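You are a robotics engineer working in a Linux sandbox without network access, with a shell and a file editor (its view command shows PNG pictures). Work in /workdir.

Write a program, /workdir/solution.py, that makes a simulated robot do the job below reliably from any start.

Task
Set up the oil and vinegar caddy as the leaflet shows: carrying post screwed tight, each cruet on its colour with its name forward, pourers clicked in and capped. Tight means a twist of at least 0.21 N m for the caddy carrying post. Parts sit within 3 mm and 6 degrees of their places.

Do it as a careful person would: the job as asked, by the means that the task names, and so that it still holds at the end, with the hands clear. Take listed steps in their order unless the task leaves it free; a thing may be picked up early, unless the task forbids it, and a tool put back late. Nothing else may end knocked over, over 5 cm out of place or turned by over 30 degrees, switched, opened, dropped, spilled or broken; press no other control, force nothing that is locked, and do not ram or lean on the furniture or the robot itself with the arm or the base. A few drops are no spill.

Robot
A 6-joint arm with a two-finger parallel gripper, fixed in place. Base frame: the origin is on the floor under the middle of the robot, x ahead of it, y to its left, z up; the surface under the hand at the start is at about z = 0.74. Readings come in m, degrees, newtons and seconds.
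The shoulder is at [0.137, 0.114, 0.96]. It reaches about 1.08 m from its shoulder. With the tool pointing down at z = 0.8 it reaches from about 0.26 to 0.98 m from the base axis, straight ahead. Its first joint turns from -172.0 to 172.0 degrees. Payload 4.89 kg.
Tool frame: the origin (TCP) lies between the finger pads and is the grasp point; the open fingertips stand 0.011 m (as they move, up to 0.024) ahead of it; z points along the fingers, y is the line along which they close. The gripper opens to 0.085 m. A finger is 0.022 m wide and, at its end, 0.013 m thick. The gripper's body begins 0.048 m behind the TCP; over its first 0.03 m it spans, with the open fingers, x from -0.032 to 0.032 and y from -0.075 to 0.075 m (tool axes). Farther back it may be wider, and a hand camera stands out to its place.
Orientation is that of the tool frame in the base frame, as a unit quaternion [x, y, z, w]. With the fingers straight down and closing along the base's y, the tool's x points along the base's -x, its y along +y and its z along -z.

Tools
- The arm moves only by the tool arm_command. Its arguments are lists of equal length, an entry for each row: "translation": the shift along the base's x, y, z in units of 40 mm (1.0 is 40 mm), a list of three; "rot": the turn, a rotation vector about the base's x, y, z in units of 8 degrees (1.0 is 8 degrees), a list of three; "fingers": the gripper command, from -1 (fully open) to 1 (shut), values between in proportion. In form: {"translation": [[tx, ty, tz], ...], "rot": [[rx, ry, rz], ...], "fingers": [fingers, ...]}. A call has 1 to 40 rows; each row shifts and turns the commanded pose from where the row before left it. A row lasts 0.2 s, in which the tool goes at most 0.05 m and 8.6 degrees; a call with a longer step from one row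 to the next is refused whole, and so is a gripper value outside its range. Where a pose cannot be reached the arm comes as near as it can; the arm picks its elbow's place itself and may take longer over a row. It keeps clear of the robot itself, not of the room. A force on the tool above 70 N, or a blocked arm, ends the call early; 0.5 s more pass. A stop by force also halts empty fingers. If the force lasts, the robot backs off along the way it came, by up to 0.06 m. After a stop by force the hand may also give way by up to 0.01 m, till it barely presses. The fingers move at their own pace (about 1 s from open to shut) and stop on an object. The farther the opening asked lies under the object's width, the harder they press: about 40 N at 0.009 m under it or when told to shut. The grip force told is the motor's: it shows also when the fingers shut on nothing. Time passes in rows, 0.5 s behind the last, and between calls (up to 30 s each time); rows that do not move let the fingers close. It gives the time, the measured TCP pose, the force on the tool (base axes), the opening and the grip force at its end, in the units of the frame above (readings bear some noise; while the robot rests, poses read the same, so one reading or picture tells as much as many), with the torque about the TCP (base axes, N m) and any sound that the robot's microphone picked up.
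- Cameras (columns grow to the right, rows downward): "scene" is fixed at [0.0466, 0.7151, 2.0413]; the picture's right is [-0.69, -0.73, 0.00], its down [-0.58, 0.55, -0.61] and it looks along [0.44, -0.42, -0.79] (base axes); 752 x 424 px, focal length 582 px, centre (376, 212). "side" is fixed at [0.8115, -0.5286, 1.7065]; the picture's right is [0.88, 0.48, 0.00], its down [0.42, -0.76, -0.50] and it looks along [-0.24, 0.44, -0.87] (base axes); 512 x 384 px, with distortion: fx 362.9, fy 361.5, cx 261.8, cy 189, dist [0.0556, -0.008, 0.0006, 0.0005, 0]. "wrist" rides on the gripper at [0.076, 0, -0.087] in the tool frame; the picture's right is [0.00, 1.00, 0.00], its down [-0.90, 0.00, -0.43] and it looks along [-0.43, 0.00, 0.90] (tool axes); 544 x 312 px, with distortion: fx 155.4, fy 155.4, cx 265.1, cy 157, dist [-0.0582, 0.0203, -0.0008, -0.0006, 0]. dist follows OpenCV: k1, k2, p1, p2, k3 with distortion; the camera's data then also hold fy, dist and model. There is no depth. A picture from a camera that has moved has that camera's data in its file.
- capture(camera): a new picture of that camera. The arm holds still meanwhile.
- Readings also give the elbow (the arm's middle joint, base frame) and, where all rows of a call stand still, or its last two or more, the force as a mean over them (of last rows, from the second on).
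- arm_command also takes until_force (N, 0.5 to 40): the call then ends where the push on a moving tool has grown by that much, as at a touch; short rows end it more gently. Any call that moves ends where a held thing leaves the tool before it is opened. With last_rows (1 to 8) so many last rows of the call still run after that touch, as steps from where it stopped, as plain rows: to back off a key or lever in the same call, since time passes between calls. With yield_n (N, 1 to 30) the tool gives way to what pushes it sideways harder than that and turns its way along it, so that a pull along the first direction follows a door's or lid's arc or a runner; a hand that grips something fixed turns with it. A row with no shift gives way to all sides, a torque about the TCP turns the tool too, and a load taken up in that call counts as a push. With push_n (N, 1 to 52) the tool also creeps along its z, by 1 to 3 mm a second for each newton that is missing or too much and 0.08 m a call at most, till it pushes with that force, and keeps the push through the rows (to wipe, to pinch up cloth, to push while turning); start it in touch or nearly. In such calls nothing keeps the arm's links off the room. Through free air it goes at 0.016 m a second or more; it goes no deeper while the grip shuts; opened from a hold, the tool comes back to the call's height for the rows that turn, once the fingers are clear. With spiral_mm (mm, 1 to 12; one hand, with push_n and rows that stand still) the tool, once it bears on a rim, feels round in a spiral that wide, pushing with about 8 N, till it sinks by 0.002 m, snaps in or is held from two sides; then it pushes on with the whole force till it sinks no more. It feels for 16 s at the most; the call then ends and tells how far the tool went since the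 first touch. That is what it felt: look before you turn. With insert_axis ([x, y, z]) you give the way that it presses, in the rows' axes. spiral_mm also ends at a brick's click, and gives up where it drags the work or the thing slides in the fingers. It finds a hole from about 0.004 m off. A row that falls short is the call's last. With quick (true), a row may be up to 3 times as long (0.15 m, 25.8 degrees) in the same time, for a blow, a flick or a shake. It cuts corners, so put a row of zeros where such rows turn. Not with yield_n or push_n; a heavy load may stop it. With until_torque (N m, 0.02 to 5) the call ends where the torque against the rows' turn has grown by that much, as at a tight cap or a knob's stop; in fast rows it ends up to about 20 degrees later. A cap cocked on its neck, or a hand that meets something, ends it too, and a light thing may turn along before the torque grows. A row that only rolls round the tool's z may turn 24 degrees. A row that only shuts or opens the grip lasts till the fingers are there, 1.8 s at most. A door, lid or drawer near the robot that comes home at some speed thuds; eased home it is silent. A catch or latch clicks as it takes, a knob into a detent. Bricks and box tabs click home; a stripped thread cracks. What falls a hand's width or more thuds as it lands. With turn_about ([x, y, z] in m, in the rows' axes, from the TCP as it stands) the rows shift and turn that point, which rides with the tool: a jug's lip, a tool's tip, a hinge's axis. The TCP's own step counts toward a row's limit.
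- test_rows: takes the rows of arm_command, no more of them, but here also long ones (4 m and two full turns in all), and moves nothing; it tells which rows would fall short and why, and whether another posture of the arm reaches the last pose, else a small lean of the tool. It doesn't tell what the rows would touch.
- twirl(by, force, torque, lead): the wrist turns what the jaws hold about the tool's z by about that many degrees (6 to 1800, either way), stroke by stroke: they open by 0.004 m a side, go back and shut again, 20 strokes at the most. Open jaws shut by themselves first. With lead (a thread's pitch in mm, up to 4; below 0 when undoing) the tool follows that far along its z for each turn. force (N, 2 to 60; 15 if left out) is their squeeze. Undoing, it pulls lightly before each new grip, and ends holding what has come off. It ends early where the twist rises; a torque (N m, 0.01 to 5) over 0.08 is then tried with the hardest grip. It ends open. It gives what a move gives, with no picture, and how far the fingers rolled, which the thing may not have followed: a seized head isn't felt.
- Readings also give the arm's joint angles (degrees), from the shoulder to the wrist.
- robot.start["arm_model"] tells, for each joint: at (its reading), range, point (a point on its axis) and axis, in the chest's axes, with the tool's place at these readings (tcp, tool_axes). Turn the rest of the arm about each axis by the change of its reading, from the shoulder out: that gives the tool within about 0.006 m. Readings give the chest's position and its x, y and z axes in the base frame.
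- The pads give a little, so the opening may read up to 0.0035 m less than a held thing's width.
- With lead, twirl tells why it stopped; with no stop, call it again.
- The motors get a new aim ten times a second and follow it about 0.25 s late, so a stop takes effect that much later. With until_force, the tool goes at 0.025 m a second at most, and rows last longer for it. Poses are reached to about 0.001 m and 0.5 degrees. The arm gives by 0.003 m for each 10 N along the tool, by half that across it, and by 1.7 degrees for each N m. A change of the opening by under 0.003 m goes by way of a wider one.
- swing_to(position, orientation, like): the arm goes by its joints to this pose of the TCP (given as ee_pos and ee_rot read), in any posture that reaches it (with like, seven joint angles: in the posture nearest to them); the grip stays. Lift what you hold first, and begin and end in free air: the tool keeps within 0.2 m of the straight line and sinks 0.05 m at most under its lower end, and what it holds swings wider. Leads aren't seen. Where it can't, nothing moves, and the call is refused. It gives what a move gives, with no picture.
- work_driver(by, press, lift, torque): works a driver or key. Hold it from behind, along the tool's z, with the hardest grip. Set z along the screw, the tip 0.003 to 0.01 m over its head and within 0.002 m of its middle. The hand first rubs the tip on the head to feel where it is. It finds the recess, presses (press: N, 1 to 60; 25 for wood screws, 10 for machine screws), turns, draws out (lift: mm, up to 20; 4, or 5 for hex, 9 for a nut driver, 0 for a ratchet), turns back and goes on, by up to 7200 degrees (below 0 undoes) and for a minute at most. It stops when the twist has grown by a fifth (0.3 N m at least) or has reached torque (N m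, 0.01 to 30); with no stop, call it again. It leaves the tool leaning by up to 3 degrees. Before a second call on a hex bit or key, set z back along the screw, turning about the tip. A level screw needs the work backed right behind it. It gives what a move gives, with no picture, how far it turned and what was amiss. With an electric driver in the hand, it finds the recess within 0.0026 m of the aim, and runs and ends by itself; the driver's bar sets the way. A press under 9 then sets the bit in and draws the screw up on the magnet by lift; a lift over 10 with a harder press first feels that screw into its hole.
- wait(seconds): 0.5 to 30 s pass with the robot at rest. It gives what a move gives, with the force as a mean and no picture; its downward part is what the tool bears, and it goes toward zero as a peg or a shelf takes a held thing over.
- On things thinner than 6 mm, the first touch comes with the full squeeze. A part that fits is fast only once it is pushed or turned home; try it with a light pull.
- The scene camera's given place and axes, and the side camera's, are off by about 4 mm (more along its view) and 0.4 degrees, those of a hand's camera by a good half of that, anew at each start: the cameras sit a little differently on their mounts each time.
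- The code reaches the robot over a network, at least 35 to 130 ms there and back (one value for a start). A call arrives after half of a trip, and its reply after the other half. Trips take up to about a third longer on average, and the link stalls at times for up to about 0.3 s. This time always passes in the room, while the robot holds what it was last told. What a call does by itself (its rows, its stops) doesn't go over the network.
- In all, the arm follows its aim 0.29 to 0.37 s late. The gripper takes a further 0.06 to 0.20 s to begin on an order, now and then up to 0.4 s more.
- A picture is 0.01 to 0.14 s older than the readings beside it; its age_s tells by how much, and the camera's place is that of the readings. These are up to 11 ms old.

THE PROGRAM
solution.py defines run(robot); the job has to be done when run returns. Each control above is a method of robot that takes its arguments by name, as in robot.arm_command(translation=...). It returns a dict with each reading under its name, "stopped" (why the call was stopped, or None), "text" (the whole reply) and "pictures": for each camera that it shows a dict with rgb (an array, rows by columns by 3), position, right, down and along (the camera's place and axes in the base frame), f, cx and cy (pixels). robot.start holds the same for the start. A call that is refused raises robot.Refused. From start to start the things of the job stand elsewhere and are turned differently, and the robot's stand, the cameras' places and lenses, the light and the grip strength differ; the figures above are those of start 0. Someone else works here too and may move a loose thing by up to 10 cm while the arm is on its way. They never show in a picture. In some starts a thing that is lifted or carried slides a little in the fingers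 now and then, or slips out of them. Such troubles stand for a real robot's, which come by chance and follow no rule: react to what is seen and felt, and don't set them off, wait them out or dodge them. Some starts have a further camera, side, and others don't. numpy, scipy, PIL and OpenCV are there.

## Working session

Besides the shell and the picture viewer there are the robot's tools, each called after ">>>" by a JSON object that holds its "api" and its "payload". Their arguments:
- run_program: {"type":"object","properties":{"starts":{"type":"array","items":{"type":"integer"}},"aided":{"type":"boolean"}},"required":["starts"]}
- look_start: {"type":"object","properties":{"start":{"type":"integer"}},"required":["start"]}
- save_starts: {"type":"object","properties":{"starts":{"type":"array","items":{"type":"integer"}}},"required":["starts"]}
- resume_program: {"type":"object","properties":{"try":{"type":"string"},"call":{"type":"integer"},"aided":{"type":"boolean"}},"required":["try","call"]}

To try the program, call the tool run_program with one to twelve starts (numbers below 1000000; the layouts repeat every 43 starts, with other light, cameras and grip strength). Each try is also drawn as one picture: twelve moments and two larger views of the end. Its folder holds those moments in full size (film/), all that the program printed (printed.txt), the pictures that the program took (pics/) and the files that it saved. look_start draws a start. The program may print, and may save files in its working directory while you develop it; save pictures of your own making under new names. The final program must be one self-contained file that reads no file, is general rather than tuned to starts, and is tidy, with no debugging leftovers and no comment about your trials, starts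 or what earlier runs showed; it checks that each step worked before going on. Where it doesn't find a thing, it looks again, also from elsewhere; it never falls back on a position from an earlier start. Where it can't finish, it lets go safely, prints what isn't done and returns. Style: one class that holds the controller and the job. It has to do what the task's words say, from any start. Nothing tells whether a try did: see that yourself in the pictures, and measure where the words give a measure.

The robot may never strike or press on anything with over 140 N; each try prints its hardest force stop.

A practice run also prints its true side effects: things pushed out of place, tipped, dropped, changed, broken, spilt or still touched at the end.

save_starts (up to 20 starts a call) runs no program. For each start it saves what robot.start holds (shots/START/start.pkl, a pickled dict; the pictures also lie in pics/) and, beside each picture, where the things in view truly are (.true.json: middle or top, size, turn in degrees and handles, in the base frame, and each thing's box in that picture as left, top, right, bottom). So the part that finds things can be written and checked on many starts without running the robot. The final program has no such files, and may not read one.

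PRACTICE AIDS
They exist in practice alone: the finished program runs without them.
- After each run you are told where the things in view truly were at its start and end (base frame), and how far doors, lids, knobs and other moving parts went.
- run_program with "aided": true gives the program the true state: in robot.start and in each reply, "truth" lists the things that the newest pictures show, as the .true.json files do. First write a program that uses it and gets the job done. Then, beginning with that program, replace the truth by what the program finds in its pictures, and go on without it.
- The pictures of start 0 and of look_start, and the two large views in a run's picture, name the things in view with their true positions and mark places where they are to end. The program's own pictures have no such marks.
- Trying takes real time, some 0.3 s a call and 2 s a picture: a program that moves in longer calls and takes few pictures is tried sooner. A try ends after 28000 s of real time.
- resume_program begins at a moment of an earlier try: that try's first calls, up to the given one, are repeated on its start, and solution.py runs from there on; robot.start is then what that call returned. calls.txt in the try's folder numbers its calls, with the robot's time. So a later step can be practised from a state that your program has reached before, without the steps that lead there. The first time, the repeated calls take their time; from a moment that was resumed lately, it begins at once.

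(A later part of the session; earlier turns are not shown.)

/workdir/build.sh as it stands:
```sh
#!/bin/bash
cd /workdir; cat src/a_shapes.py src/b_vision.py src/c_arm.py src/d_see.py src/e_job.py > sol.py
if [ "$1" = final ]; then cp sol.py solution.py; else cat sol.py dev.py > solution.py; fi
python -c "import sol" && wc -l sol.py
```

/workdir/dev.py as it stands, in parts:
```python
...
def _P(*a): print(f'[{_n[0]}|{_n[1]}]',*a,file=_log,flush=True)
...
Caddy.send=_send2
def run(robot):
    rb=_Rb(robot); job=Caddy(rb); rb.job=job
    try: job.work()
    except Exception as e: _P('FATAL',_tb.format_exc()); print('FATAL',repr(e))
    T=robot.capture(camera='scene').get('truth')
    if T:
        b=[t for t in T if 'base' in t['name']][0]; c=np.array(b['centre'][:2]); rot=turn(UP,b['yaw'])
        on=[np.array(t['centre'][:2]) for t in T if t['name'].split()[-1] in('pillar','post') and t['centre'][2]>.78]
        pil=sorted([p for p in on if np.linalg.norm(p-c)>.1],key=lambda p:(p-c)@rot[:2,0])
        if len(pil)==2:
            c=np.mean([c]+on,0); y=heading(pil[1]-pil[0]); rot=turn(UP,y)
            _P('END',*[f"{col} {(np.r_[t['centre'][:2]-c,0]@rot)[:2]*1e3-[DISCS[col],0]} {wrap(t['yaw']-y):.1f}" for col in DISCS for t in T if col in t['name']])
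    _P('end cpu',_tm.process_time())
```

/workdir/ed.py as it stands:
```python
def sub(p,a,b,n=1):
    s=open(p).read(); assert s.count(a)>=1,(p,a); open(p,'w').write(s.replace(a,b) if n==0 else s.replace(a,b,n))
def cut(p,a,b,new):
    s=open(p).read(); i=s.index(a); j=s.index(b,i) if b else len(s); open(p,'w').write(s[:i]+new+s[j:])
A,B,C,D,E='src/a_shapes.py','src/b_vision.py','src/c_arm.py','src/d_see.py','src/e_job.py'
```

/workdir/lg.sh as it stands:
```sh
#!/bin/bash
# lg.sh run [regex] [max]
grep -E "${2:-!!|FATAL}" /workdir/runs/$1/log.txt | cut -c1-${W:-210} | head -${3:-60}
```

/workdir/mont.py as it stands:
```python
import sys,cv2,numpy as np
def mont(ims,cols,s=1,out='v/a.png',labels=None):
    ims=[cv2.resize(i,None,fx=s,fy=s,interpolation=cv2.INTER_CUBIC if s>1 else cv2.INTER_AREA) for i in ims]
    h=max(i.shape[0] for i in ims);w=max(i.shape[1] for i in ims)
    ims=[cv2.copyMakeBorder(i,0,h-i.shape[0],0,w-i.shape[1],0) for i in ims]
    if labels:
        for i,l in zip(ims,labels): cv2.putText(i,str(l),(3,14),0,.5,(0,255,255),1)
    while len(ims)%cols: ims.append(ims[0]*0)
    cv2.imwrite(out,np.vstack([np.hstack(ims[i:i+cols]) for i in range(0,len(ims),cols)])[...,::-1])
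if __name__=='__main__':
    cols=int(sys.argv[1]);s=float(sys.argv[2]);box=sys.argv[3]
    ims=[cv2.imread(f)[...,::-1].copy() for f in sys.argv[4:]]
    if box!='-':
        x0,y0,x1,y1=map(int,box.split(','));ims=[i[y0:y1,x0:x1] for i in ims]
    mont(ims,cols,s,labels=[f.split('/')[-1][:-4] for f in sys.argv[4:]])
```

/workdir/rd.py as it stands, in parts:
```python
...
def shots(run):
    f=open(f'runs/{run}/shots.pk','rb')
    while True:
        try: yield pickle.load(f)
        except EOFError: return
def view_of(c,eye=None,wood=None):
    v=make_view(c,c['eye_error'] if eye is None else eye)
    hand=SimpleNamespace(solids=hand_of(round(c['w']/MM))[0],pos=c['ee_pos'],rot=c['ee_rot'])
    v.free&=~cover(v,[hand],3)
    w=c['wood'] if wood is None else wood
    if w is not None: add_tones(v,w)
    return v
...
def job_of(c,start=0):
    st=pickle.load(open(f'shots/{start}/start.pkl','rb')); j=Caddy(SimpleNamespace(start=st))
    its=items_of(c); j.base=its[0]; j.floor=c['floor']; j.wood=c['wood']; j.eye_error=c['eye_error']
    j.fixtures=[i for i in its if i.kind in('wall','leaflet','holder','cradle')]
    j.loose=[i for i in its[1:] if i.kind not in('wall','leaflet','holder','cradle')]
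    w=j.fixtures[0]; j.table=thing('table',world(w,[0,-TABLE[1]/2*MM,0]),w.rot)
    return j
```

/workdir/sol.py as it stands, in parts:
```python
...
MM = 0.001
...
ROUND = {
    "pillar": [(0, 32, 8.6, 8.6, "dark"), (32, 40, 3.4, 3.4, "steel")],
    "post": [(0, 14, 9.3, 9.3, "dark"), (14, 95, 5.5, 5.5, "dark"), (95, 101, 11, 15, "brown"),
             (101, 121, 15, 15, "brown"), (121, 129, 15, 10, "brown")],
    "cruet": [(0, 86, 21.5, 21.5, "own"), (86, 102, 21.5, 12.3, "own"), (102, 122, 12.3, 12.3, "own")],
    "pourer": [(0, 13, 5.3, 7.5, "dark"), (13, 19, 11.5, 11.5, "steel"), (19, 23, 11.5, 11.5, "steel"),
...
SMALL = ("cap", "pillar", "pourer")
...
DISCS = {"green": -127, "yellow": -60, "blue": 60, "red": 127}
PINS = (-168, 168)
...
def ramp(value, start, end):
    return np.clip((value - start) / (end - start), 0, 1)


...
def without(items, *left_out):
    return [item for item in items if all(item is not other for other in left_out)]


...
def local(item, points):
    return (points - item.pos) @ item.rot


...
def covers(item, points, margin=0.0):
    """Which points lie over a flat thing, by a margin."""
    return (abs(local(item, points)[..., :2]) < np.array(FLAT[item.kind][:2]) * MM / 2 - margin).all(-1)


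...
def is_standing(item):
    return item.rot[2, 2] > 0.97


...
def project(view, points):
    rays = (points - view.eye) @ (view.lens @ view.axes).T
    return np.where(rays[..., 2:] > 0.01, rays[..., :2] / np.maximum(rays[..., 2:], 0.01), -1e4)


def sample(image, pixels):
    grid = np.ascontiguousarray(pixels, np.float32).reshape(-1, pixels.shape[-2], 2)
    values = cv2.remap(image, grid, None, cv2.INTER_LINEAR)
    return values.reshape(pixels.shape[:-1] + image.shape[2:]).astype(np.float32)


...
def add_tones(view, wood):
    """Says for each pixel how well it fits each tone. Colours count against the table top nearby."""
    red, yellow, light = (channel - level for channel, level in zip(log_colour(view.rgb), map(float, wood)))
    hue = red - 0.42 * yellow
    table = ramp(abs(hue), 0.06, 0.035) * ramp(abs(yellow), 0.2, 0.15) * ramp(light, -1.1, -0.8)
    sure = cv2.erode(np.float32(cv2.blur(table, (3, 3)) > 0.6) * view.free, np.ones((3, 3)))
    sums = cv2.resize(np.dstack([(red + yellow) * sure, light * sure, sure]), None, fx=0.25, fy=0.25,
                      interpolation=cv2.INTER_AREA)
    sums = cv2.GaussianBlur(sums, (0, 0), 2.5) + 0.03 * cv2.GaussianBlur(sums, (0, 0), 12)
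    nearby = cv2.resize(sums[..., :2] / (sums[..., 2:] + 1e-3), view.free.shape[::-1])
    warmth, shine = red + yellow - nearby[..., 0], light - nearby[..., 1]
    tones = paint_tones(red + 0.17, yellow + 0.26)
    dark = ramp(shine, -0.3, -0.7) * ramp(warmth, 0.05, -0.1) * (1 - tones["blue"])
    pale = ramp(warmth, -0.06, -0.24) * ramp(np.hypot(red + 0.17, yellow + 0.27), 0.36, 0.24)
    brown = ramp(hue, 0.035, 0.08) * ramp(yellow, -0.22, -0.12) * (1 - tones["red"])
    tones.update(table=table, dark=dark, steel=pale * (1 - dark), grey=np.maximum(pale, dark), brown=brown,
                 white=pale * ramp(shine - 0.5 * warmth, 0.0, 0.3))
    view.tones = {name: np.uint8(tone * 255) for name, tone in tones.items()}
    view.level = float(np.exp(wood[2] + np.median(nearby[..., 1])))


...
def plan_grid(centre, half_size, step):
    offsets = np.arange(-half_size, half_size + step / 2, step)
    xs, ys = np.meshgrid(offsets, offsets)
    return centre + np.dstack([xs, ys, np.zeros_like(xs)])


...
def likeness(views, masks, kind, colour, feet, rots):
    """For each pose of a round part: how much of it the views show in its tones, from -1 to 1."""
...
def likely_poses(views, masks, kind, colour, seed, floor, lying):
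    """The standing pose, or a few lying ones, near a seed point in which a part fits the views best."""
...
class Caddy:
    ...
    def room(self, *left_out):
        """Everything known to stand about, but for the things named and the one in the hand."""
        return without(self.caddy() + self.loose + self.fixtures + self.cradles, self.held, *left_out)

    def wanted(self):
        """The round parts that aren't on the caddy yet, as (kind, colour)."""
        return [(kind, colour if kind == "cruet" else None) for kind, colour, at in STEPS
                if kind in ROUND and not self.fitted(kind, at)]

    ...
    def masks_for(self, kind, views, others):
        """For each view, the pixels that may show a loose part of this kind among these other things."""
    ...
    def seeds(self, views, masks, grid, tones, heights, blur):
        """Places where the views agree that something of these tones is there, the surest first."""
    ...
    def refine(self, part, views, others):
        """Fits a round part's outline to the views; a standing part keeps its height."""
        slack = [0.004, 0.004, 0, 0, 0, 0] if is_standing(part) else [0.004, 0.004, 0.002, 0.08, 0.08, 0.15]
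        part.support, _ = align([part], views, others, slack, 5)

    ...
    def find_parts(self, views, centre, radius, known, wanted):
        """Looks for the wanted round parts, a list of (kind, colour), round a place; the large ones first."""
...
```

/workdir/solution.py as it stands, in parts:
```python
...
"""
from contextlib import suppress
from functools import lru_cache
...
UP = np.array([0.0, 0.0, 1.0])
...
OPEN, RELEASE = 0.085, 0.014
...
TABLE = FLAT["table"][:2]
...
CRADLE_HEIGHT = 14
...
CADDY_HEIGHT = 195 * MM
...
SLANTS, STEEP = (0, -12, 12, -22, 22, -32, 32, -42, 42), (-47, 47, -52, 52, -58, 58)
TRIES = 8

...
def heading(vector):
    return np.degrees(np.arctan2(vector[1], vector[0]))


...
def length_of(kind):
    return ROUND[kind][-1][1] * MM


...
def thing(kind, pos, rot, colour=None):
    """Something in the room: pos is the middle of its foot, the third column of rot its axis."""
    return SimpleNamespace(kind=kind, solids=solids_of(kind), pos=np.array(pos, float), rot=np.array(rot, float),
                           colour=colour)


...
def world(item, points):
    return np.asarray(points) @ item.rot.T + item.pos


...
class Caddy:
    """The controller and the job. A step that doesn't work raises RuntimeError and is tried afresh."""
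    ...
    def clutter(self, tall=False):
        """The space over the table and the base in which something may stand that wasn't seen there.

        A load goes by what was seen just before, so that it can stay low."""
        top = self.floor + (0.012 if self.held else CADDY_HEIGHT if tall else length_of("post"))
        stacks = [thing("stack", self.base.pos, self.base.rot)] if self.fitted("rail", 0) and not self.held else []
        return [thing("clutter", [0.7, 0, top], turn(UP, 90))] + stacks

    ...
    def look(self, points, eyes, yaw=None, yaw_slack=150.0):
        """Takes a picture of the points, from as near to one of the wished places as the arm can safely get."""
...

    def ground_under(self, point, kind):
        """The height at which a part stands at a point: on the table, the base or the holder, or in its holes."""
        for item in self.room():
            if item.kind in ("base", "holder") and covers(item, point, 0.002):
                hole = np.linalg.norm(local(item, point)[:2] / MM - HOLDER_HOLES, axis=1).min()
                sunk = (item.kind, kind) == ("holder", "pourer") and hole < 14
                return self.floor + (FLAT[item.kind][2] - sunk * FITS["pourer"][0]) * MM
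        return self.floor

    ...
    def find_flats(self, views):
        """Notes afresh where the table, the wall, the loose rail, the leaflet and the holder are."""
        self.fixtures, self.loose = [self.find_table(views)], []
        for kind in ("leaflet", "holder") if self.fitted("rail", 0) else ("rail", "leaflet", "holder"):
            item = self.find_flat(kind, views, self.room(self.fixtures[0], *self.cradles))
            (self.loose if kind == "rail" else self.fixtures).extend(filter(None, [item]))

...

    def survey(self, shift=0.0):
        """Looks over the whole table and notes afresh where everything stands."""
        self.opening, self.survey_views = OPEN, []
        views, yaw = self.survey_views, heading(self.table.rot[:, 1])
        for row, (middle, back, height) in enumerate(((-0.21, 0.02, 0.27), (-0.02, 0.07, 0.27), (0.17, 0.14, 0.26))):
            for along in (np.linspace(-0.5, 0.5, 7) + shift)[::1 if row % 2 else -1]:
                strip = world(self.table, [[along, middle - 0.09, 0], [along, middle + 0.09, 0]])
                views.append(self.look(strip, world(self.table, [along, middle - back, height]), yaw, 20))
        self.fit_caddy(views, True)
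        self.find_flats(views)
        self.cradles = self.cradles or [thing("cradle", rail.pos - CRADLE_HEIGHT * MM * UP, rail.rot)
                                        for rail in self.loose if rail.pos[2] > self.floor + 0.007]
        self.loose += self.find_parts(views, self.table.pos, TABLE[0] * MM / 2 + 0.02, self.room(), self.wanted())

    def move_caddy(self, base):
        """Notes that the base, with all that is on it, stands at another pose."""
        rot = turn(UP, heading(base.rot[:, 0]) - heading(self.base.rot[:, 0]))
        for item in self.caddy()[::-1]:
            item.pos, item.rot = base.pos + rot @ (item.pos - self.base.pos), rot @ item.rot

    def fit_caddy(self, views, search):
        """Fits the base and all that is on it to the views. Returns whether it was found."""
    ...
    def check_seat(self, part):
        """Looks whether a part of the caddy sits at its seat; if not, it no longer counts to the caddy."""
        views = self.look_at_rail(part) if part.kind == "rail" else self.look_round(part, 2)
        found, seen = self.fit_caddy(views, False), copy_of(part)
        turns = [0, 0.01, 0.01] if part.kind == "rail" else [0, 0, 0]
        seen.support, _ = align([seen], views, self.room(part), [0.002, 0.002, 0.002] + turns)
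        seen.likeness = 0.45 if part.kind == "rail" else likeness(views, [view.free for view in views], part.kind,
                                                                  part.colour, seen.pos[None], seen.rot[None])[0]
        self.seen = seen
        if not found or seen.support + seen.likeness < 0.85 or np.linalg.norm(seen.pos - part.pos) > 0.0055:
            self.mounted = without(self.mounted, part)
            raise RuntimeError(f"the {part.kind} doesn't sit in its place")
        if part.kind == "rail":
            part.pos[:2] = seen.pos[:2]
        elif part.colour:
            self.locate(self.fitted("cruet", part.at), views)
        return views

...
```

```bash
cd /workdir; ls -la runs/*/shots.pk | awk '{print $5/1e6,$9}' | tr '\n' ';'; echo; grep -h get_bearings runs/0[12]*/log.txt | sed -E 's/.*wood (\[[^]]*\]).*/\1/' | sort -u | tr '\n' ' '; cat t28.py | head -40
```

```text
31.374 runs/017_start4/shots.pk;163.476 runs/027_start20/shots.pk;148.554 runs/027_start21/shots.pk;
[  8.8  17.8 449.4] [  8.8  17.8 450. ] [ 15.1  26.5 505.6] [ 15.1  26.6 505.6] [ 16.2  27.9 491.3] [ 16.3  22.9 455.4] [ 16.6  20.2 515.9] [ 18.   23.7 497.7] [ 18.   24.5 504.3] [ 18.1  24.  498.4] [ 18.1  24.5 505. ] [ 18.1  27.2 494.9] [ 18.2  26.4 489.4] [ 18.4  26.4 489. ] [ 18.8  22.1 492. ] [ 18.8  24.4 493.4] [ 18.8  24.5 493.1] [ 19.1  29.7 505.6] [ 19.3  30.1 505. ] [ 19.6  33.3 490.5] [ 20.7  31.3 455.4] [ 20.7  31.4 456.4] [ 20.8  31.2 455.4] [ 20.8  31.3 456.4] [ 21.4  36.4 477.9] [ 21.4  36.5 477.1] [ 21.4  36.5 477.9] [ 21.5  36.5 477.1] [ 21.6  33.4 492.7] [ 21.7  34.  503. ] [ 21.9  29.9 471. ] [ 21.9  30.  470. ] [ 22.1  31.2 465.4] [ 22.2  29.6 514.2] [ 22.2  29.6 514.7] [ 22.2  29.7 501.7] [ 22.3  29.5 514.2] [ 22.3  33.  487.5] [ 22.5  33.2 486.8] [ 22.6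  29.9 497. ] [ 22.6  30.  497.7] [ 22.7  30.1 510. ] [ 23.4  30.1 488.3] [ 23.5  30.  487.5] [ 23.8  36.4 475.4] [ 25.1  36.  466.3] [ 25.3  38.7 472.7] [ 25.9  34.9 467.3] [ 26.4  33.1 497. ] # grasp planning for logged lying cases and random lying poses
from rd import *
import time,sys
def J(run,n):
    c=[c for i,c in enumerate(shots(run)) if i==n][0]; j=job_of(c,int(run.split('start')[1])); j.cradles=[]
    j.mounted=[i for i in j.loose if covers(j.base,i.pos)]; j.loose=without(j.loose,*j.mounted)
    for i in j.mounted: i.at=min([0,*DISCS.values(),*PINS],key=lambda a:abs(a-local(j.base,i.pos)[0]*1e3))
    return j
def desc(g): return g and f'gap {g.gap*1e3:.1f} open {g.opening*1e3:.0f} z {g.rot[:,2]} cost {g.cost:.1f}'
if __name__=='__main__':
  for run,n,c,h in (('019_start2',240,[.496,-.788],117),('019_start16',262,[.725,-.166],179)):
    j=J(run,n); p=[i for i in j.loose if i.kind=='pourer'][0]
    f,r=resting_poses('pourer',np.array([[*c,0,h,90]]),j.floor); p.pos,p.rot=f[0],r[0]
    goal=j.seat_of('pourer','red',127,True)
    t0=time.time(); print(run,desc(j.grasp_for(p,goal)),time.time()-t0)
    w=j.way_aside(p); print(' aside',w and (desc(w[0]),w[1].pos,w[1].rot[:,2]),time.time()-t0)
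    for q in j.loose:
        if q.kind=='cap' and np.linalg.norm(q.pos-p.pos)<.06: w=j.way_aside(q); print(' cap aside',w and (desc(w[0]),(w[0].pos-q.pos)*1e3),time.time()-t0)
    if w and w[1].kind=='pourer': p.pos,p.rot=w[1].pos,w[1].rot; print(' then',desc(j.grasp_for(p,goal)))
```

```bash
cd /workdir; cat > t55.py <<'EOF'
# replay the surveys of runs; compare with truth
from rd import *
import sys,time
def surveys(run):
    cur=[]
    for c in shots(run):
        if 'survey' in c['who'] and 'look' in c['who']: cur.append(c)
        elif cur:
            yield cur[:21],c; cur=[]
for run in sys.argv[2:]:
  for n,(S,nxt) in enumerate(surveys(run)):
    if n>=int(sys.argv[1]): break
    V=[view_of(c) for c in S]; j=job_of(nxt); its=j.loose
    j.mounted=[i for i in its if covers(j.base,i.pos) and i.pos[2]>j.floor+.015]
    for i in j.mounted: i.at=min([0,*DISCS.values(),*PINS],key=lambda a:abs(a-local(j.base,i.pos)[0]*1e3))
    j.loose=[i for i in without(its,*j.mounted) if i.kind=='rail']; t0=time.time()
    F=j.find_parts(V,j.table.pos,.6,j.room(),j.wanted()); T=nxt['truth'] or S[-1]['truth']
    print(run,n,len(F),'of',len(j.wanted()),f'{time.time()-t0:.0f}s',' '.join(f"{p.colour or p.kind} {p.likeness:.2f}/{p.support:.2f}{'' if is_standing(p) else 'L'}" for p in F))
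EOF
python t55.py 3 027_start20 027_start21 & 
python - <<'EOF'
from ed import *
sub(B,'''    tones.update(table=table,''','''    tones["blue"] = np.maximum(tones["blue"], 0.8 * ramp(warmth, -0.52, -0.75) * ramp(shine, -1.6, -1.2))
    tones = {name: np.maximum(tone, 0.25 * (1 - table)) for name, tone in tones.items()}
    tones.update(table=table,''')
EOF
wait; ./build.sh; python t55.py 3 027_start20 027_start21
```

```text
027_start20 0 14 of 15 22s green 0.48/0.75 red 0.55/0.85 yellow 0.84/0.78 post 0.67/0.90 cap 0.84/0.97 cap 0.84/0.90 cap 0.75/0.94 pillar 0.77/0.91 pourer 0.88/0.77 pourer 0.74/0.82 pillar 0.58/0.91 cap 0.56/0.91 pourer 0.68/0.76 pourer 0.57/0.80
027_start20 1 11 of 12 23s green 0.27/0.83L red 0.55/0.79 yellow 0.86/0.80 cap 0.86/0.96 cap 0.83/0.94 pourer 0.81/0.85 pourer 0.87/0.76 pourer 0.81/0.81 cap 0.59/0.93 pourer 0.61/0.75 cap 0.41/0.90
027_start20 2 10 of 11 14s red 0.58/0.82 yellow 0.66/0.92L cap 0.84/0.97 cap 0.78/0.90 pourer 0.77/0.86 pourer 0.87/0.76 pourer 0.78/0.80 cap 0.61/0.94 pourer 0.60/0.80 cap 0.45/0.90
027_start21 0 14 of 15 15s blue 0.64/0.90 green 0.66/0.79 red 0.69/0.78 yellow 0.89/0.90 post 0.77/0.95 cap 0.89/0.93 cap 0.91/0.92 cap 0.84/0.89 pillar 0.80/0.94 pillar 0.77/0.93 pourer 0.82/0.79 pourer 0.84/0.69 pourer 0.75/0.73 pourer 0.70/0.77
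027_start21 1 12 of 12 14s blue 0.62/0.89 green 0.54/0.79 red 0.74/0.78 yellow 0.88/0.92 cap 0.90/0.95 cap 0.87/0.93 cap 0.82/0.91 pourer 0.81/0.79 pourer 0.78/0.78 pourer 0.80/0.75 pourer 0.81/0.71 cap 0.26/0.90
027_start21 2 10 of 10 12s blue 0.59/0.92 red 0.74/0.82 cap 0.89/0.94 cap 0.82/0.92 cap 0.83/0.88 pourer 0.77/0.81 pourer 0.85/0.70 pourer 0.80/0.73 pourer 0.81/0.70 cap 0.29/0.92
1807 sol.py
027_start20 0 15 of 15 23s blue 0.38/0.81 green 0.67/0.73 red 0.59/0.85 yellow 0.86/0.77 post 0.67/0.90 cap 0.84/0.97 cap 0.84/0.90 cap 0.75/0.94 pillar 0.77/0.91 pourer 0.88/0.77 pourer 0.74/0.82 pillar 0.58/0.91 cap 0.56/0.91 pourer 0.68/0.76 pourer 0.57/0.80
027_start20 1 12 of 12 23s blue 0.38/0.77 green 0.40/0.83L red 0.61/0.79 yellow 0.88/0.80 cap 0.86/0.96 cap 0.83/0.94 pourer 0.81/0.85 pourer 0.87/0.76 pourer 0.81/0.81 cap 0.59/0.93 pourer 0.61/0.75 cap 0.41/0.90
027_start20 2 11 of 11 16s blue 0.36/0.76 red 0.63/0.82 yellow 0.72/0.90L cap 0.84/0.97 cap 0.78/0.90 pourer 0.77/0.86 pourer 0.87/0.76 pourer 0.78/0.80 cap 0.61/0.94 pourer 0.60/0.80 cap 0.45/0.90
027_start21 0 14 of 15 20s blue 0.75/0.90 green 0.71/0.80 red 0.72/0.78 yellow 0.90/0.91 post 0.77/0.95 cap 0.89/0.93 cap 0.91/0.92 cap 0.84/0.89 pillar 0.80/0.94 pillar 0.77/0.93 pourer 0.82/0.79 pourer 0.84/0.69 pourer 0.75/0.73 pourer 0.70/0.77
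027_start21 1 12 of 12 21s blue 0.71/0.89 green 0.62/0.80 red 0.77/0.78 yellow 0.88/0.92 cap 0.90/0.95 cap 0.87/0.93 cap 0.82/0.91 pourer 0.81/0.79 pourer 0.78/0.78 pourer 0.80/0.75 pourer 0.81/0.71 cap 0.26/0.90
027_start21 2 10 of 10 20s blue 0.70/0.92 red 0.77/0.81 cap 0.89/0.94 cap 0.82/0.92 cap 0.83/0.88 pourer 0.77/0.81 pourer 0.85/0.70 pourer 0.80/0.73 pourer 0.81/0.70 cap 0.29/0.92
```

```bash
cd /workdir; cat > t56.py <<'EOF'
# show survey crops round a place: run first_shot x y kind
from rd import *
from mont import mont
import sys
run,n0,x,y,kind=sys.argv[1],int(sys.argv[2]),float(sys.argv[3]),float(sys.argv[4]),sys.argv[5]
S=[c for i,c in enumerate(shots(run)) if n0<=i<=n0+21]
V=[view_of(c) for c in S[:21]]; j=job_of(S[21])
seed=np.array([x,y,j.floor+.015])
known=[i for i in j.room() if not(i.kind in SMALL)]
masks=j.masks_for(kind,V,known)
grid=plan_grid(np.r_[j.table.pos[:2],j.floor],.6,3*MM)
sd=j.seeds(V,masks,grid,['grey'],[10,20,30],1); print(len(sd),[(k,s) for k,s in enumerate(sd) if np.linalg.norm(s-seed)<.03])
showing=[(v,m) for v,m in zip(V,masks) if sample(v.free,project(v,seed[None]))[0]>.5]
showing.sort(key=lambda p:np.linalg.norm(p[0].eye-seed))
vs,ms=zip(*showing[:6])
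for ly in (False,True):
  for p in likely_poses(vs,ms,kind,None,seed,j.floor,ly):
    L=p.likeness; j.refine(p,vs,known); print(ly,p.pos*1e3,L,p.support,likeness(vs,ms,kind,None,p.pos[None],p.rot[None]))
ims=[]
for v,m in showing[:10]:
    x,y=np.int32(project(v,seed[None])[0])
    def cr(i): return cv2.copyMakeBorder(i,30,30,30,30,0)[y:y+60,x:x+60]
    t=v.tones[ROUND[kind][-1][4]]
    ims+= [np.vstack([cr(v.rgb),cr(np.dstack([t,t,m*120]))])]
mont(ims,10,2.2)
EOF
python t56.py 027_start21 9 .802 .061 cap
```

```text
23 [(11, array([0.8 , 0.06, 0.77]))]
False [802.07  61.46 744.76] 0.3946498 0.6026200873362445 [0.27]
True [800.31  56.78 766.68] 0.33223832 0.41037735849056606 [0.26]
True [811.01  83.96 759.1 ] 0.27006233 0.2100456621004566 [-0.03]
True [811.2   79.05 752.76] 0.33468074 0.2545454545454545 [0.27]
True [811.96  79.   753.14] 0.31999657 0.2764976958525346 [0.27]
```

View /workdir/v/a.png

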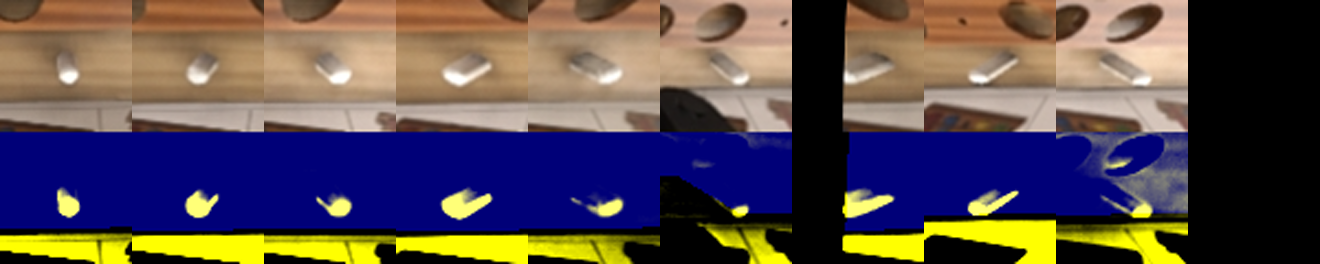

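```bash
cd /workdir; python - <<'EOF'
from ed import *
sub(A,'from contextlib import suppress','from collections import Counter\nfrom contextlib import suppress')
sub(D,'''    def ground_under(self''','''    def missing(self):
        """The kinds of the parts that are neither on the caddy nor known to stand about."""
        return list(Counter(kind for kind, _ in self.wanted()) - Counter(item.kind for item in self.loose))

    def ground_under(self''')
cut(D,'    def survey(self','    def move_caddy','''    def survey(self, shift):
        """Looks over the whole table, twice if a part doesn't show, and notes afresh where everything stands."""
        self.opening, views, yaw = OPEN, [], heading(self.table.rot[:, 1])
        for aside, nearer in ((shift, 0), (shift + 0.08, 0.06)):
            for row, (middle, back) in enumerate(((-0.21, 0.02), (-0.02, 0.07), (0.17, 0.14))):
                for along in (np.linspace(-0.5, 0.5, 7) + aside)[::1 if row % 2 else -1]:
                    strip = world(self.table, [[along, middle - 0.09, 0], [along, middle + 0.09, 0]])
                    views.append(self.look(strip, world(self.table, [along, middle - back + nearer, 0.27]), yaw, 20))
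            self.fit_caddy(views, True)
            self.find_flats(views)
            self.cradles = self.cradles or [thing("cradle", rail.pos - CRADLE_HEIGHT * MM * UP, rail.rot)
                                            for rail in self.loose if rail.pos[2] > self.floor + 0.007]
            self.loose += self.find_parts(views, self.table.pos, TABLE[0] * MM / 2 + 0.02, self.room(), self.wanted())
            self.survey_views = views
            if not self.missing():
                break

''')
sub(C,'''        A load goes by what was seen just before, so that it can stay low."""
        top = self.floor + (0.012 if self.held else CADDY_HEIGHT if tall else length_of("post"))
''','''        A load stays low; it only passes over the height of the parts that weren't found."""
        unseen = max(map(length_of, self.missing()), default=0.012)
        top = self.floor + (unseen if self.held else CADDY_HEIGHT if tall else length_of("post"))
''')
EOF
./build.sh; sed -i "s/^_DROP=.*/_DROP=['pourer']*3+['cap']*3/" solution.py; python -c "import solution"
```

```text
1816 sol.py
```

>>> {"api": "run_program", "payload": {"starts": [20,24], "aided": true}}

```text
start 20: the program ran to its end; ended at 2665 s after 1173 calls; force stops 0; side effects: none; picture: runs/028_start20/film.png
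truly, at the start (base frame, m): cruet caddy base middle [0.54, 0.005, 0.776], turned -96.0 degrees; black caddy pillar middle [0.611, -0.214, 0.76], turned 63.0 degrees; black caddy pillar middle [0.81, -0.489, 0.76], turned 174.0 degrees; caddy guard rail middle [0.676, -0.022, 0.757], turned -90.0 degrees; green cruet middle [0.635, 0.271, 0.801], turned -119.0 degrees; white dust cap middle [0.737, -0.288, 0.754], turned 142.0 degrees; yellow cruet middle [0.585, 0.462, 0.801], turned 122.0 degrees; white dust cap middle [0.498, -0.486, 0.754], turned -40.0 degrees; blue cruet middle [0.797, 0.267, 0.801], turned -138.0 degrees; white dust cap middle [0.727, -0.249, 0.754], turned -128.0 degrees; red cruet middle [0.651, 0.341, 0.801], turned -6.0 degrees; white dust cap middle [0.86, -0.333, 0.754], turned -129.0 degrees; caddy carrying post middle [0.503, -0.252, 0.804], turned 148.0 degrees; steel pourer middle [0.557, -0.494, 0.764], turned 118.0 degrees; steel pourer middle [0.708, -0.455, 0.764], turned -44.0 degrees; steel pourer middle [0.585, -0.544, 0.764], turned 5.0 degrees
truly, at the end (base frame, m): cruet caddy base middle [0.54, 0.005, 0.776], turned -96.0 degrees; black caddy pillar middle [0.521, -0.162, 0.782], turned 67.0 degrees; black caddy pillar middle [0.558, 0.172, 0.782], turned -173.0 degrees; caddy guard rail middle [0.539, 0.005, 0.798], turned -96.0 degrees; green cruet middle [0.552, 0.13, 0.823], turned -93.0 degrees; white dust cap middle [0.546, 0.063, 0.91], turned 169.0 degrees; yellow cruet middle [0.546, 0.063, 0.823], turned -99.0 degrees; white dust cap middle [0.552, 0.13, 0.91], turned -34.0 degrees; blue cruet middle [0.534, -0.056, 0.823], turned -97.0 degrees; white dust cap middle [0.525, -0.122, 0.91], turned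 -109.0 degrees; red cruet middle [0.526, -0.122, 0.823], turned -97.0 degrees; white dust cap middle [0.534, -0.056, 0.91], turned 108.0 degrees; caddy carrying post middle [0.54, 0.005, 0.866], turned -98.0 degrees; steel pourer middle [0.534, -0.056, 0.894], turned -61.0 degrees; steel pourer middle [0.546, 0.063, 0.894], turned -10.0 degrees; steel pourer middle [0.552, 0.13, 0.894], turned 60.0 degrees
the green pourer: test drop.
the yellow pourer: test drop.
the blue pourer: test drop.
the blue pourer: the pourer isn't where it was.
the green cap: test drop.
the yellow cap: test drop.
the blue cap: test drop.
The caddy is set up.

start 24: the program ran to its end; ended at 3005 s after 1372 calls; force stops 0; side effects: none; picture: runs/028_start24/film.png
truly, at the start (base frame, m): cruet caddy base middle [0.548, 0.113, 0.776], turned -88.0 degrees; black caddy pillar middle [0.463, 0.057, 0.76], turned 100.0 degrees; black caddy pillar middle [0.775, -0.303, 0.76], turned 176.0 degrees; caddy guard rail middle [0.699, 0.243, 0.757], turned -78.0 degrees; green cruet middle [0.45, 0.116, 0.801], turned 121.0 degrees; white dust cap middle [0.805, -0.221, 0.754], turned 97.0 degrees; yellow cruet middle [0.519, 0.476, 0.801], turned -49.0 degrees; white dust cap middle [0.725, -0.06, 0.754], turned 49.0 degrees; blue cruet middle [0.54, 0.391, 0.801], turned 147.0 degrees; white dust cap middle [0.639, -0.403, 0.754], turned 146.0 degrees; red cruet middle [0.686, 0.502, 0.801], turned -125.0 degrees; white dust cap middle [0.488, -0.132, 0.754], turned 40.0 degrees; caddy carrying post middle [0.46, -0.203, 0.804], turned -131.0 degrees; steel pourer middle [0.732, -0.201, 0.764], turned 43.0 degrees; steel pourer middle [0.88, -0.158, 0.764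], turned -85.0 degrees; steel pourer middle [0.655, -0.034, 0.764], turned 110.0 degrees
truly, at the end (base frame, m): cruet caddy base middle [0.547, 0.116, 0.776], turned -88.0 degrees; black caddy pillar middle [0.552, -0.052, 0.782], turned -5.0 degrees; black caddy pillar middle [0.541, 0.284, 0.782], turned -167.0 degrees; caddy guard rail middle [0.546, 0.117, 0.798], turned -88.0 degrees; green cruet middle [0.542, 0.243, 0.823], turned -88.0 degrees; white dust cap middle [0.544, 0.177, 0.91], turned 110.0 degrees; yellow cruet middle [0.544, 0.177, 0.823], turned -88.0 degrees; white dust cap middle [0.542, 0.243, 0.91], turned 74.0 degrees; blue cruet middle [0.547, 0.055, 0.823], turned -89.0 degrees; white dust cap middle [0.548, 0.056, 0.91], turned -172.0 degrees; red cruet middle [0.55, -0.011, 0.823], turned -89.0 degrees; white dust cap middle [0.55, -0.011, 0.91], turned 80.0 degrees; caddy carrying post middle [0.547, 0.116, 0.866], turned -148.0 degrees; steel pourer middle [0.542, 0.243, 0.894], turned 59.0 degrees; steel pourer middle [0.544, 0.177, 0.894], turned -49.0 degrees; steel pourer middle [0.547, 0.055, 0.894], turned 152.0 degrees
the green pourer: test drop.
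the yellow pourer: test drop.
the blue pourer: test drop.
the red pourer: no pourer is to be seen.
the red pourer: the pourer slipped out of the fingers.
the green cap: test drop.
the green cap: the cap slipped out of the fingers.
the yellow cap: test drop.
the blue cap: test drop.
The caddy is set up.
```

```bash
cd /workdir; for s in 20 24; do echo == $s; W=170 ./lg.sh 028_start$s 'DROP|!!|END|make_room|stand_aside|roll_clear|survey|^    |inspect (pourer|cap)' 90 | grep -v '  \. ' | grep -v "check_seat Runtime"| grep -v "test drop"; done
```

```text
== 20
[65|30] survey 16 loose, fixtures ['wall', 'leaflet', 'holder'] cpu 40
    pourer@[ 466.6 -307.6  763.4] t0 L0.60 S0.82 err[-90.4 186.4  -0.6] t0
[370|102] inspect pourer@[ 467.3 -307.5  763.4] t0 L0.64 S0.84 err[-89.7 186.5  -0.6] t0
[381|103] DROP pourer 1 26 [ 481.2 -282.7  774.9] in base [290.8 -27.4  35.5]
[434|126] survey 8 loose, fixtures ['wall', 'leaflet', 'holder'] cpu 105
    pourer@[ 430.8 -318.3  755. ] t66 L0.68 S0.69 err[-126.2  175.7   -9. ] t0
[442|130] inspect pourer@[ 586.3 -544.1  763.4] t0 L0.72 S0.81 err[ 1.3 -0.1 -0.6] t0
[472|138] inspect pourer@[ 558.3 -494.1  763.4] t0 L0.68 S0.79 err[ 1.3 -0.1 -0.6] t0
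[483|139] DROP pourer 2 29 [ 571.3 -438.1  788.6] in base [435.7  79.1  49.2]
[536|162] survey 7 loose, fixtures ['wall', 'leaflet', 'holder'] cpu 129
    pourer@[ 559.5 -533.5  752.2] t93 L0.65 S0.85 err[ 0.5 -0.5  0.2] t90
    pourer@[ 430.6 -318.3  755. ] t66 L0.71 S0.71 err[-128.4  214.7    3. ] t90
[544|166] inspect pourer@[ 709.2 -455.7  763.4] t0 L0.84 S0.84 err[ 1.2 -0.7 -0.6] t0
[574|174] inspect pourer@[ 559.7 -533.9  753.2] t89 L0.76 S0.79 err[ 0.7 -0.9  1.2] t90
[585|175] DROP pourer 3 23 [ 545.3 -435.   780.1] in base [436.3  52.4  40.6]
[638|198] survey 6 loose, fixtures ['wall', 'leaflet', 'holder'] cpu 154
    pourer@[ 563.1 -530.7  752.5] t92 L0.65 S0.88 err[ 0.1 -0.7  0.5] t90
    pourer@[ 430.7 -318.1  755.3] t67 L0.69 S0.71 err[-132.3  211.9    3.3] t90
[646|202] inspect pourer@[ 563.3 -531.   752.7] t88 L0.75 S0.84 err[ 0.3 -1.   0.7] t90
[649|203] !! pick RuntimeError("the pourer isn't where it was")  pick
[699|226] survey 6 loose, fixtures ['wall', 'leaflet', 'holder'] cpu 172
    pourer@[ 549.9 -460.6  752.5] t90 L0.60 S0.81 err[-0.1 -0.6  0.5] t90
    pourer@[ 430.8 -318.2  755.4] t69 L0.71 S0.67 err[-119.2  141.8    3.4] t90
[707|230] inspect pourer@[ 550.4 -460.6  752.4] t90 L0.78 S0.91 err[ 0.4 -0.6  0.4] t90
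[723|231] stand_aside pourer True
[729|234] inspect pourer@[ 493.5 -394.   752.6] t87 L0.81 S0.74 err[ 0.5 -0.   0.6] t90
[766|242] inspect pourer@[ 430.5 -317.8  755.2] t67 L0.62 S0.70 err[-103.5 -261.8 -138.8] t0
[795|249] inspect cap@[ 860.1 -334.3  753.9] t0 L0.65 S0.94 err[ 0.1 -1.3 -0.1] t0
[806|250] DROP cap 6 27 [ 799.4 -241.4  848.9] in base [215.3 284.6 109.5]
[859|273] survey 4 loose, fixtures ['wall', 'leaflet', 'holder'] cpu 211
    cap@[ 814.3 -263.4  748.8] t95 L0.87 S0.92 err[ 0.3 -0.4  0.8] t90
[865|276] inspect cap@[ 498.4 -486.3  753.9] t0 L0.74 S0.97 err[ 0.4 -0.3 -0.1] t0
[893|283] inspect cap@[ 737.9 -288.2  753.9] t0 L0.76 S0.94 err[ 0.9 -0.2 -0.1] t0
[904|284] DROP cap 0 20 [ 736.8 -287.7  789.3] in base [268.7 227.5  49.8]
[957|307] survey 3 loose, fixtures ['wall', 'leaflet', 'holder'] cpu 236
    cap@[ 814.5 -264.   749.9] t107 L0.90 S0.78 err[ 0.5 -1.   1.9] t90
[963|310] inspect cap@[ 736.7 -286.5  753.9] t0 L0.80 S0.91 err[ 0.7 -0.5 -0.1] t0
[991|317] inspect cap@[ 727.3 -249.5  753.9] t0 L0.73 S0.99 err[ 0.3 -0.5 -0.1] t0
[1002|318] DROP cap 3 16 [ 674.3 -197.1  804.9] in base [186.2 155.2  65.5]
[1055|341] survey 2 loose, fixtures ['wall', 'leaflet', 'holder'] cpu 261
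    cap@[ 814.7 -263.5  748.7] t96 L0.88 S0.89 err[ 0.7 -0.5  0.7] t90
    cap@[ 711.3 -145.2  749. ] t76 L0.81 S0.91 err[0.3 0.8 1. ] t90
[1063|345] inspect cap@[ 814.1 -263.5  748.3] t94 L0.87 S0.88 err[ 0.1 -0.5  0.3] t90
[1079|346] stand_aside cap True
[1086|349] inspect cap@[ 809.4 -327.6  748.9] t82 L0.90 S0.98 err[-0.6 -0.6  0.9] t90
[1117|357] inspect cap@[ 711.  -147.1  749.2] t80 L0.82 S0.96 err[-0.  -1.1  1.2] t90
[1172|377] END green [ 1.4 -1.6] 3.3 yellow [ 1.7 -0.2] -2.7 blue [1.3 1. ] -0.7 red [0.7 0.3] -0.7
== 24
[65|30] survey 16 loose, fixtures ['wall', 'leaflet', 'holder'] cpu 41
    pourer@[814.8 -84.5 763.6] t0 L0.74 S0.75 err[-65.2  73.5  -0.4] t0
[116|41] stand_aside pillar True
[434|115] inspect pourer@[ 733.3 -200.6  763.6] t0 L0.89 S0.87 err[ 1.3  0.4 -0.4] t0
[445|116] DROP pourer 23 27 [542.7 243.4 913.6] in base [-127.3   -1.   174. ]
[498|139] survey 7 loose, fixtures ['wall', 'leaflet', 'holder'] cpu 114
    pourer@[815.  -84.6 763.6] t0 L0.81 S0.78 err[-65.   73.4  -0.4] t0
[516|145] inspect pourer@[ 881.5 -157.5  763.6] t0 L0.76 S0.85 err[ 1.5  0.5 -0.4] t0
[527|146] DROP pourer 13 24 [663.   59.9 849.3] in base [ 60.2 114.3 109.8]
[580|169] survey 7 loose, fixtures ['wall', 'leaflet', 'holder'] cpu 135
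    pourer@[815.1 -84.7 763.6] t0 L0.79 S0.81 err[160.1 -50.7  -0.4] t0
[588|173] inspect pourer@[690.2  38.1 763.6] t0 L0.76 S0.69 err[ 2.2  1.1 -0.4] t0
[618|181] inspect pourer@[656.  -33.5 763.6] t0 L0.83 S0.75 err[ 1.   0.5 -0.4] t0
[629|182] DROP pourer 10 12 [548.3  58.2 913.6] in base [ 58.5   0.  174. ]
[725|226] survey 5 loose, fixtures ['wall', 'leaflet', 'holder'] cpu 179
    pourer@[814.9 -84.4 763.6] t0 L0.91 S0.79 err[ 273.9 -146.4 -134.4] t31
[733|230] inspect pourer@[815.1 -84.6 763.6] t0 L0.77 S0.76 err[ 274.1 -146.6 -134.4] t31
[757|235] !! mount RuntimeError('no pourer is to be seen')  fetch
[803|256] survey 5 loose, fixtures ['wall', 'leaflet', 'holder'] cpu 204
    pourer@[830.8 -97.7 751.5] t93 L0.73 S0.72 err[ 283.8 -152.7 -142.5] t0
[811|260] inspect pourer@[830.5 -98.  752.5] t93 L0.83 S0.73 err[ 283.5 -153.  -141.5] t0
[822|261] !! set_in RuntimeError('the pourer slipped out of the fingers')  send
[872|284] survey 5 loose, fixtures ['wall', 'leaflet', 'holder'] cpu 233
    pourer@[ 863.6 -162.1  751.2] t95 L0.69 S0.74 err[ 316.6 -217.1 -142.8] t0
[880|288] inspect pourer@[ 863.1 -162.5  752.7] t92 L0.83 S0.72 err[ 316.1 -217.5 -141.3] t0
[896|289] stand_aside pourer True
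[902|292] inspect pourer@[ 775.6 -347.7  751.6] t91 L0.72 S0.57 err[ 228.6 -402.7 -142.4] t0
[931|299] inspect cap@[ 806.6 -220.7  754.1] t0 L0.82 S0.95 err[1.6 0.3 0.1] t0
[942|300] DROP cap 6 29 [764.1 -47.4 773.8] in base [169.9 212.2  34.2]
[995|323] survey 4 loose, fixtures ['wall', 'leaflet', 'holder'] cpu 260
    
[1001|326] inspect cap@[ 640.1 -402.4  754.1] t0 L0.84 S0.96 err[1.1 0.6 0.1] t0
[1012|327] !! set_in RuntimeError('the cap slipped out of the fingers')  send
[1062|350] survey 4 loose, fixtures ['wall', 'leaflet', 'holder'] cpu 282
    
[1068|353] inspect cap@[ 743.2 -150.8  754.1] t0 L0.86 S0.97 err[1.2 1.2 0.1] t0
[1096|360] inspect cap@[776.4 -94.5 754.1] t0 L0.86 S0.98 err[1.4 0.5 0.1] t0
[1107|361] DROP cap 4 23 [743.6  14.3 774.6] in base [108.4 193.9  35. ]
[1160|384] survey 3 loose, fixtures ['wall', 'leaflet', 'holder'] cpu 306
    
[1166|387] inspect cap@[755.9 -25.4 754.1] t0 L0.86 S0.90 err[0.9 0.6 0.1] t0
[1194|394] inspect cap@[ 489.2 -131.4  754.1] t0 L0.84 S0.84 err[1.2 0.6 0.1] t0
[1205|395] DROP cap 4 20 [592.  -74.  833.9] in base [192.4  39.4  94.3]
[1258|418] survey 2 loose, fixtures ['wall', 'leaflet', 'holder'] cpu 332
    cap@[548.  -88.6 749.3] t93 L0.52 S0.86 err[ 2.  -0.6  1.3] t90
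[1264|421] inspect cap@[ 651.8 -339.8  754.1] t0 L0.86 S0.98 err[0.8 1.2 0.1] t0
[1294|429] inspect cap@[546.9 -87.6 749. ] t91 L0.87 S0.90 err[0.9 0.4 1. ] t90
[1310|430] stand_aside cap True
[1316|433] inspect cap@[ 497.1 -176.5  748.6] t88 L0.90 S0.95 err[1.1 0.5 0.6] t90
[1371|453] END green [-0.1 -0.6] 0.1 yellow [-1.1 -0.8] 0.1 blue [ 1.  -1.7] -0.9 red [ 0.  -0.9] -0.9
```

```bash
cd /workdir; awk -F'[][|]' '$2>=625 && $2<=822' runs/028_start24/log.txt | cut -c1-220; echo; awk -F'[][|]' '$2>=1135' runs/028_start20/log.txt | grep -v '  \. '| cut -c1-220
```

```text
    pourer@[814.8 -84.5 763.6] t0 L0.74 S0.75 err[-65.2  73.5  -0.4] t0
    pourer@[815.  -84.6 763.6] t0 L0.81 S0.78 err[-65.   73.4  -0.4] t0
    pourer@[815.1 -84.7 763.6] t0 L0.79 S0.81 err[160.1 -50.7  -0.4] t0
[626|182] pick pourer gap 12 tilt 0 w 24.0 F 20.0 inhand [-0.1  0.  40.4]
[629|182] DROP pourer 10 12 [548.3  58.2 913.6] in base [ 58.5   0.  174. ]
[632|182] !! set_in RuntimeError('test drop')  _send2
[639|184]    seen pourer-blue@[545.2  60.7 896.8] t0 L0.66 S0.50 err[ 4.2 -1.3 -1.2] t31
[639|184] !! check_seat RuntimeError("the pourer doesn't sit in its place")  check_seat
[725|226] survey 5 loose, fixtures ['wall', 'leaflet', 'holder'] cpu 179
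    pourer@[814.9 -84.4 763.6] t0 L0.91 S0.79 err[ 273.9 -146.4 -134.4] t31
[733|230] inspect pourer@[815.1 -84.6 763.6] t0 L0.77 S0.76 err[ 274.1 -146.6 -134.4] t31
[741|231] pick pourer gap 12 tilt 0 w 24.2 F 19.4 inhand [ 0.3  0.  40.7]
[745|232]    held pourer@[550.9  58.7 937.2] t0 L0.00 S0.00 err[ 9.9 -3.3 39.2] t31
[747|232]      .  {'until_force': 4} [549.1  58.4 943. ] F [-0.2, -0.4, 0.6] w 0.0242 stopped in row 4: touch
[748|232]      .  {'push_n': 15, 'insert_axis': [0, 0, -1]} [549.5  56.8 936.3] F [0.1, -2.1, 11.8] w 0.0242 heard: snap
[749|232]      .  {} [549.5  56.6 936.6] F [0.8, -0.1, 0.2] w 0.0386 heard: thud
[751|232] set_in ('pourer', 'blue', 60) hover 0.74 [ 0.4 -1.1  0. ] click True fast False base@[547.1 117.1 775.6] t0 L0.00 S0.00 err[ 0.1  1.1 -0.4] t0 dyaw -0.3
[755|234] check_seat off [ 0.6  0.1 -0.1] pourer-blue@[549.   56.2 893.5] t0 L0.56 S0.69 err[ 2.   1.2 -0.5] t0
[755|234] make_fast pourer click True
[755|234] mount ('pourer', 'blue', 60) t 1706.3 cpu 185
[757|235] !! mount RuntimeError('no pourer is to be seen')  fetch
[803|256] survey 5 loose, fixtures ['wall', 'leaflet', 'holder'] cpu 204
[811|260] inspect pourer@[830.5 -98.  752.5] t93 L0.83 S0.73 err[ 283.5 -153.  -141.5] t0
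[819|261] pick pourer gap 1 tilt 38 w 24.0 F 20.0 inhand [17.1  0.  31.4]
[822|261]      .  {} [749.7 -74.6 851.8] F [-0.3, 2.1, 1.7] w 0.0 heard: thud | stopped in row 12: the held thing left the tool
[822|261] !! set_in RuntimeError('the pourer slipped out of the fingers')  send

[1135|359] set_in ('cap', 'red', 127) hover 0.67 [ 2.2 -1.1  0. ] click True fast True base@[539.7   4.6 775.4] t0 L0.00 S0.00 err[-0.3 -0.4 -0.6] t0 dyaw -0.2
[1139|361] check_seat off [0.8 0.7 2.4] cap-red@[ 526.8 -122.3  911.3] t0 L0.87 S0.71 err[ 1.8 -0.3  1.3] t0
[1139|361] mount ('cap', 'red', 127) t 2567.4 cpu 275
[1143|363] check_seat off [1.2 0.4 2.7] cap-green@[553.8 129.7 911.6] t0 L0.87 S0.72 err[ 1.8 -0.3  1.6] t0
[1143|363] mount ('cap', 'green', -127) t 2574.7 cpu 277
[1147|365] true_up (np.float64(-3.1), True, np.float64(0.9)) cruet-green@[552.7 129.7 822.4] t0 L0.58 S0.64 err[ 0.7 -0.3 -0.6] t0 dyaw -0.1
[1147|365] last_look ('cap', 'green', -127) t 2588.1
[1151|367] check_seat off [ 0.  -0.3  1.7] cap-yellow@[545.9  62.7 910.6] t0 L0.44 S0.46 err[-0.1 -0.3  0.6] t0
[1151|367] mount ('cap', 'yellow', -60) t 2596.0 cpu 280
[1155|369] true_up (np.float64(1.8), True, np.float64(0.6)) cruet-yellow@[546.3  63.1 822.4] t0 L0.82 S0.70 err[ 0.3  0.1 -0.6] t0 dyaw 1.2
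[1155|369] last_look ('cap', 'yellow', -60) t 2611.8
[1159|371] check_seat off [-0.2 -0.3  1.6] cap-blue@[534.  -56.3 910.6] t0 L0.75 S0.57 err[ 0.  -0.3  0.6] t0
[1159|371] mount ('cap', 'blue', 60) t 2620.4 cpu 283
[1163|373] true_up (np.float64(0.4), True, np.float64(1.0)) cruet-blue@[534.2 -56.1 822.4] t0 L0.56 S0.72 err[ 0.2 -0.1 -0.6] t0 dyaw 0.4
[1163|373] last_look ('cap', 'blue', 60) t 2636.3
[1167|375] check_seat off [-0.2  0.2  1.5] cap-red@[ 525.6 -122.7  910.4] t0 L0.80 S0.55 err[ 0.6 -0.7  0.4] t0
[1167|375] mount ('cap', 'red', 127) t 2644.8 cpu 287
[1171|377] true_up (np.float64(0.7), True, np.float64(1.1)) cruet-red@[ 525.6 -122.8  822.4] t0 L0.64 S0.67 err[-0.4 -0.8 -0.6] t0 dyaw 0.0
[1171|377] last_look ('cap', 'red', 127) t 2661.0
[1172|377] END green [ 1.4 -1.6] 3.3 yellow [ 1.7 -0.2] -2.7 blue [1.3 1. ] -0.7 red [0.7 0.3] -0.7
[1172|377] end cpu 289.308273737
```

```bash
cd /workdir; python - <<'EOF'
from ed import *
sub(E,'''        if not found or seen.support + seen.likeness < 0.85 or np.linalg.norm(seen.pos - part.pos) > 0.0055:''','''        offset = np.linalg.norm(seen.pos - part.pos)
        if not found or seen.support + seen.likeness < 0.85 or offset > (0.0055 if part.fast else 0.009):''')
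sub('dev.py','def run(robot):\n','''_STOP=None
class _Done(Exception): pass
_mount=Caddy.mount
def _mount2(s,*a):
    if a[0]==_STOP: raise _Done()
    return _mount(s,*a)
Caddy.mount=_mount2
def run(robot):
''')
sub('dev.py',"    except Exception as e: _P('FATAL'","    except _Done: pass\n    except Exception as e: _P('FATAL'")
EOF
./build.sh; sed -i "s/^_DROP=.*/_DROP=['rail']/; s/^_STOP=.*/_STOP='post'/; s/^TRIES = 8/TRIES = 4/" solution.py; python -c "import solution"
```

```text
1817 sol.py
```

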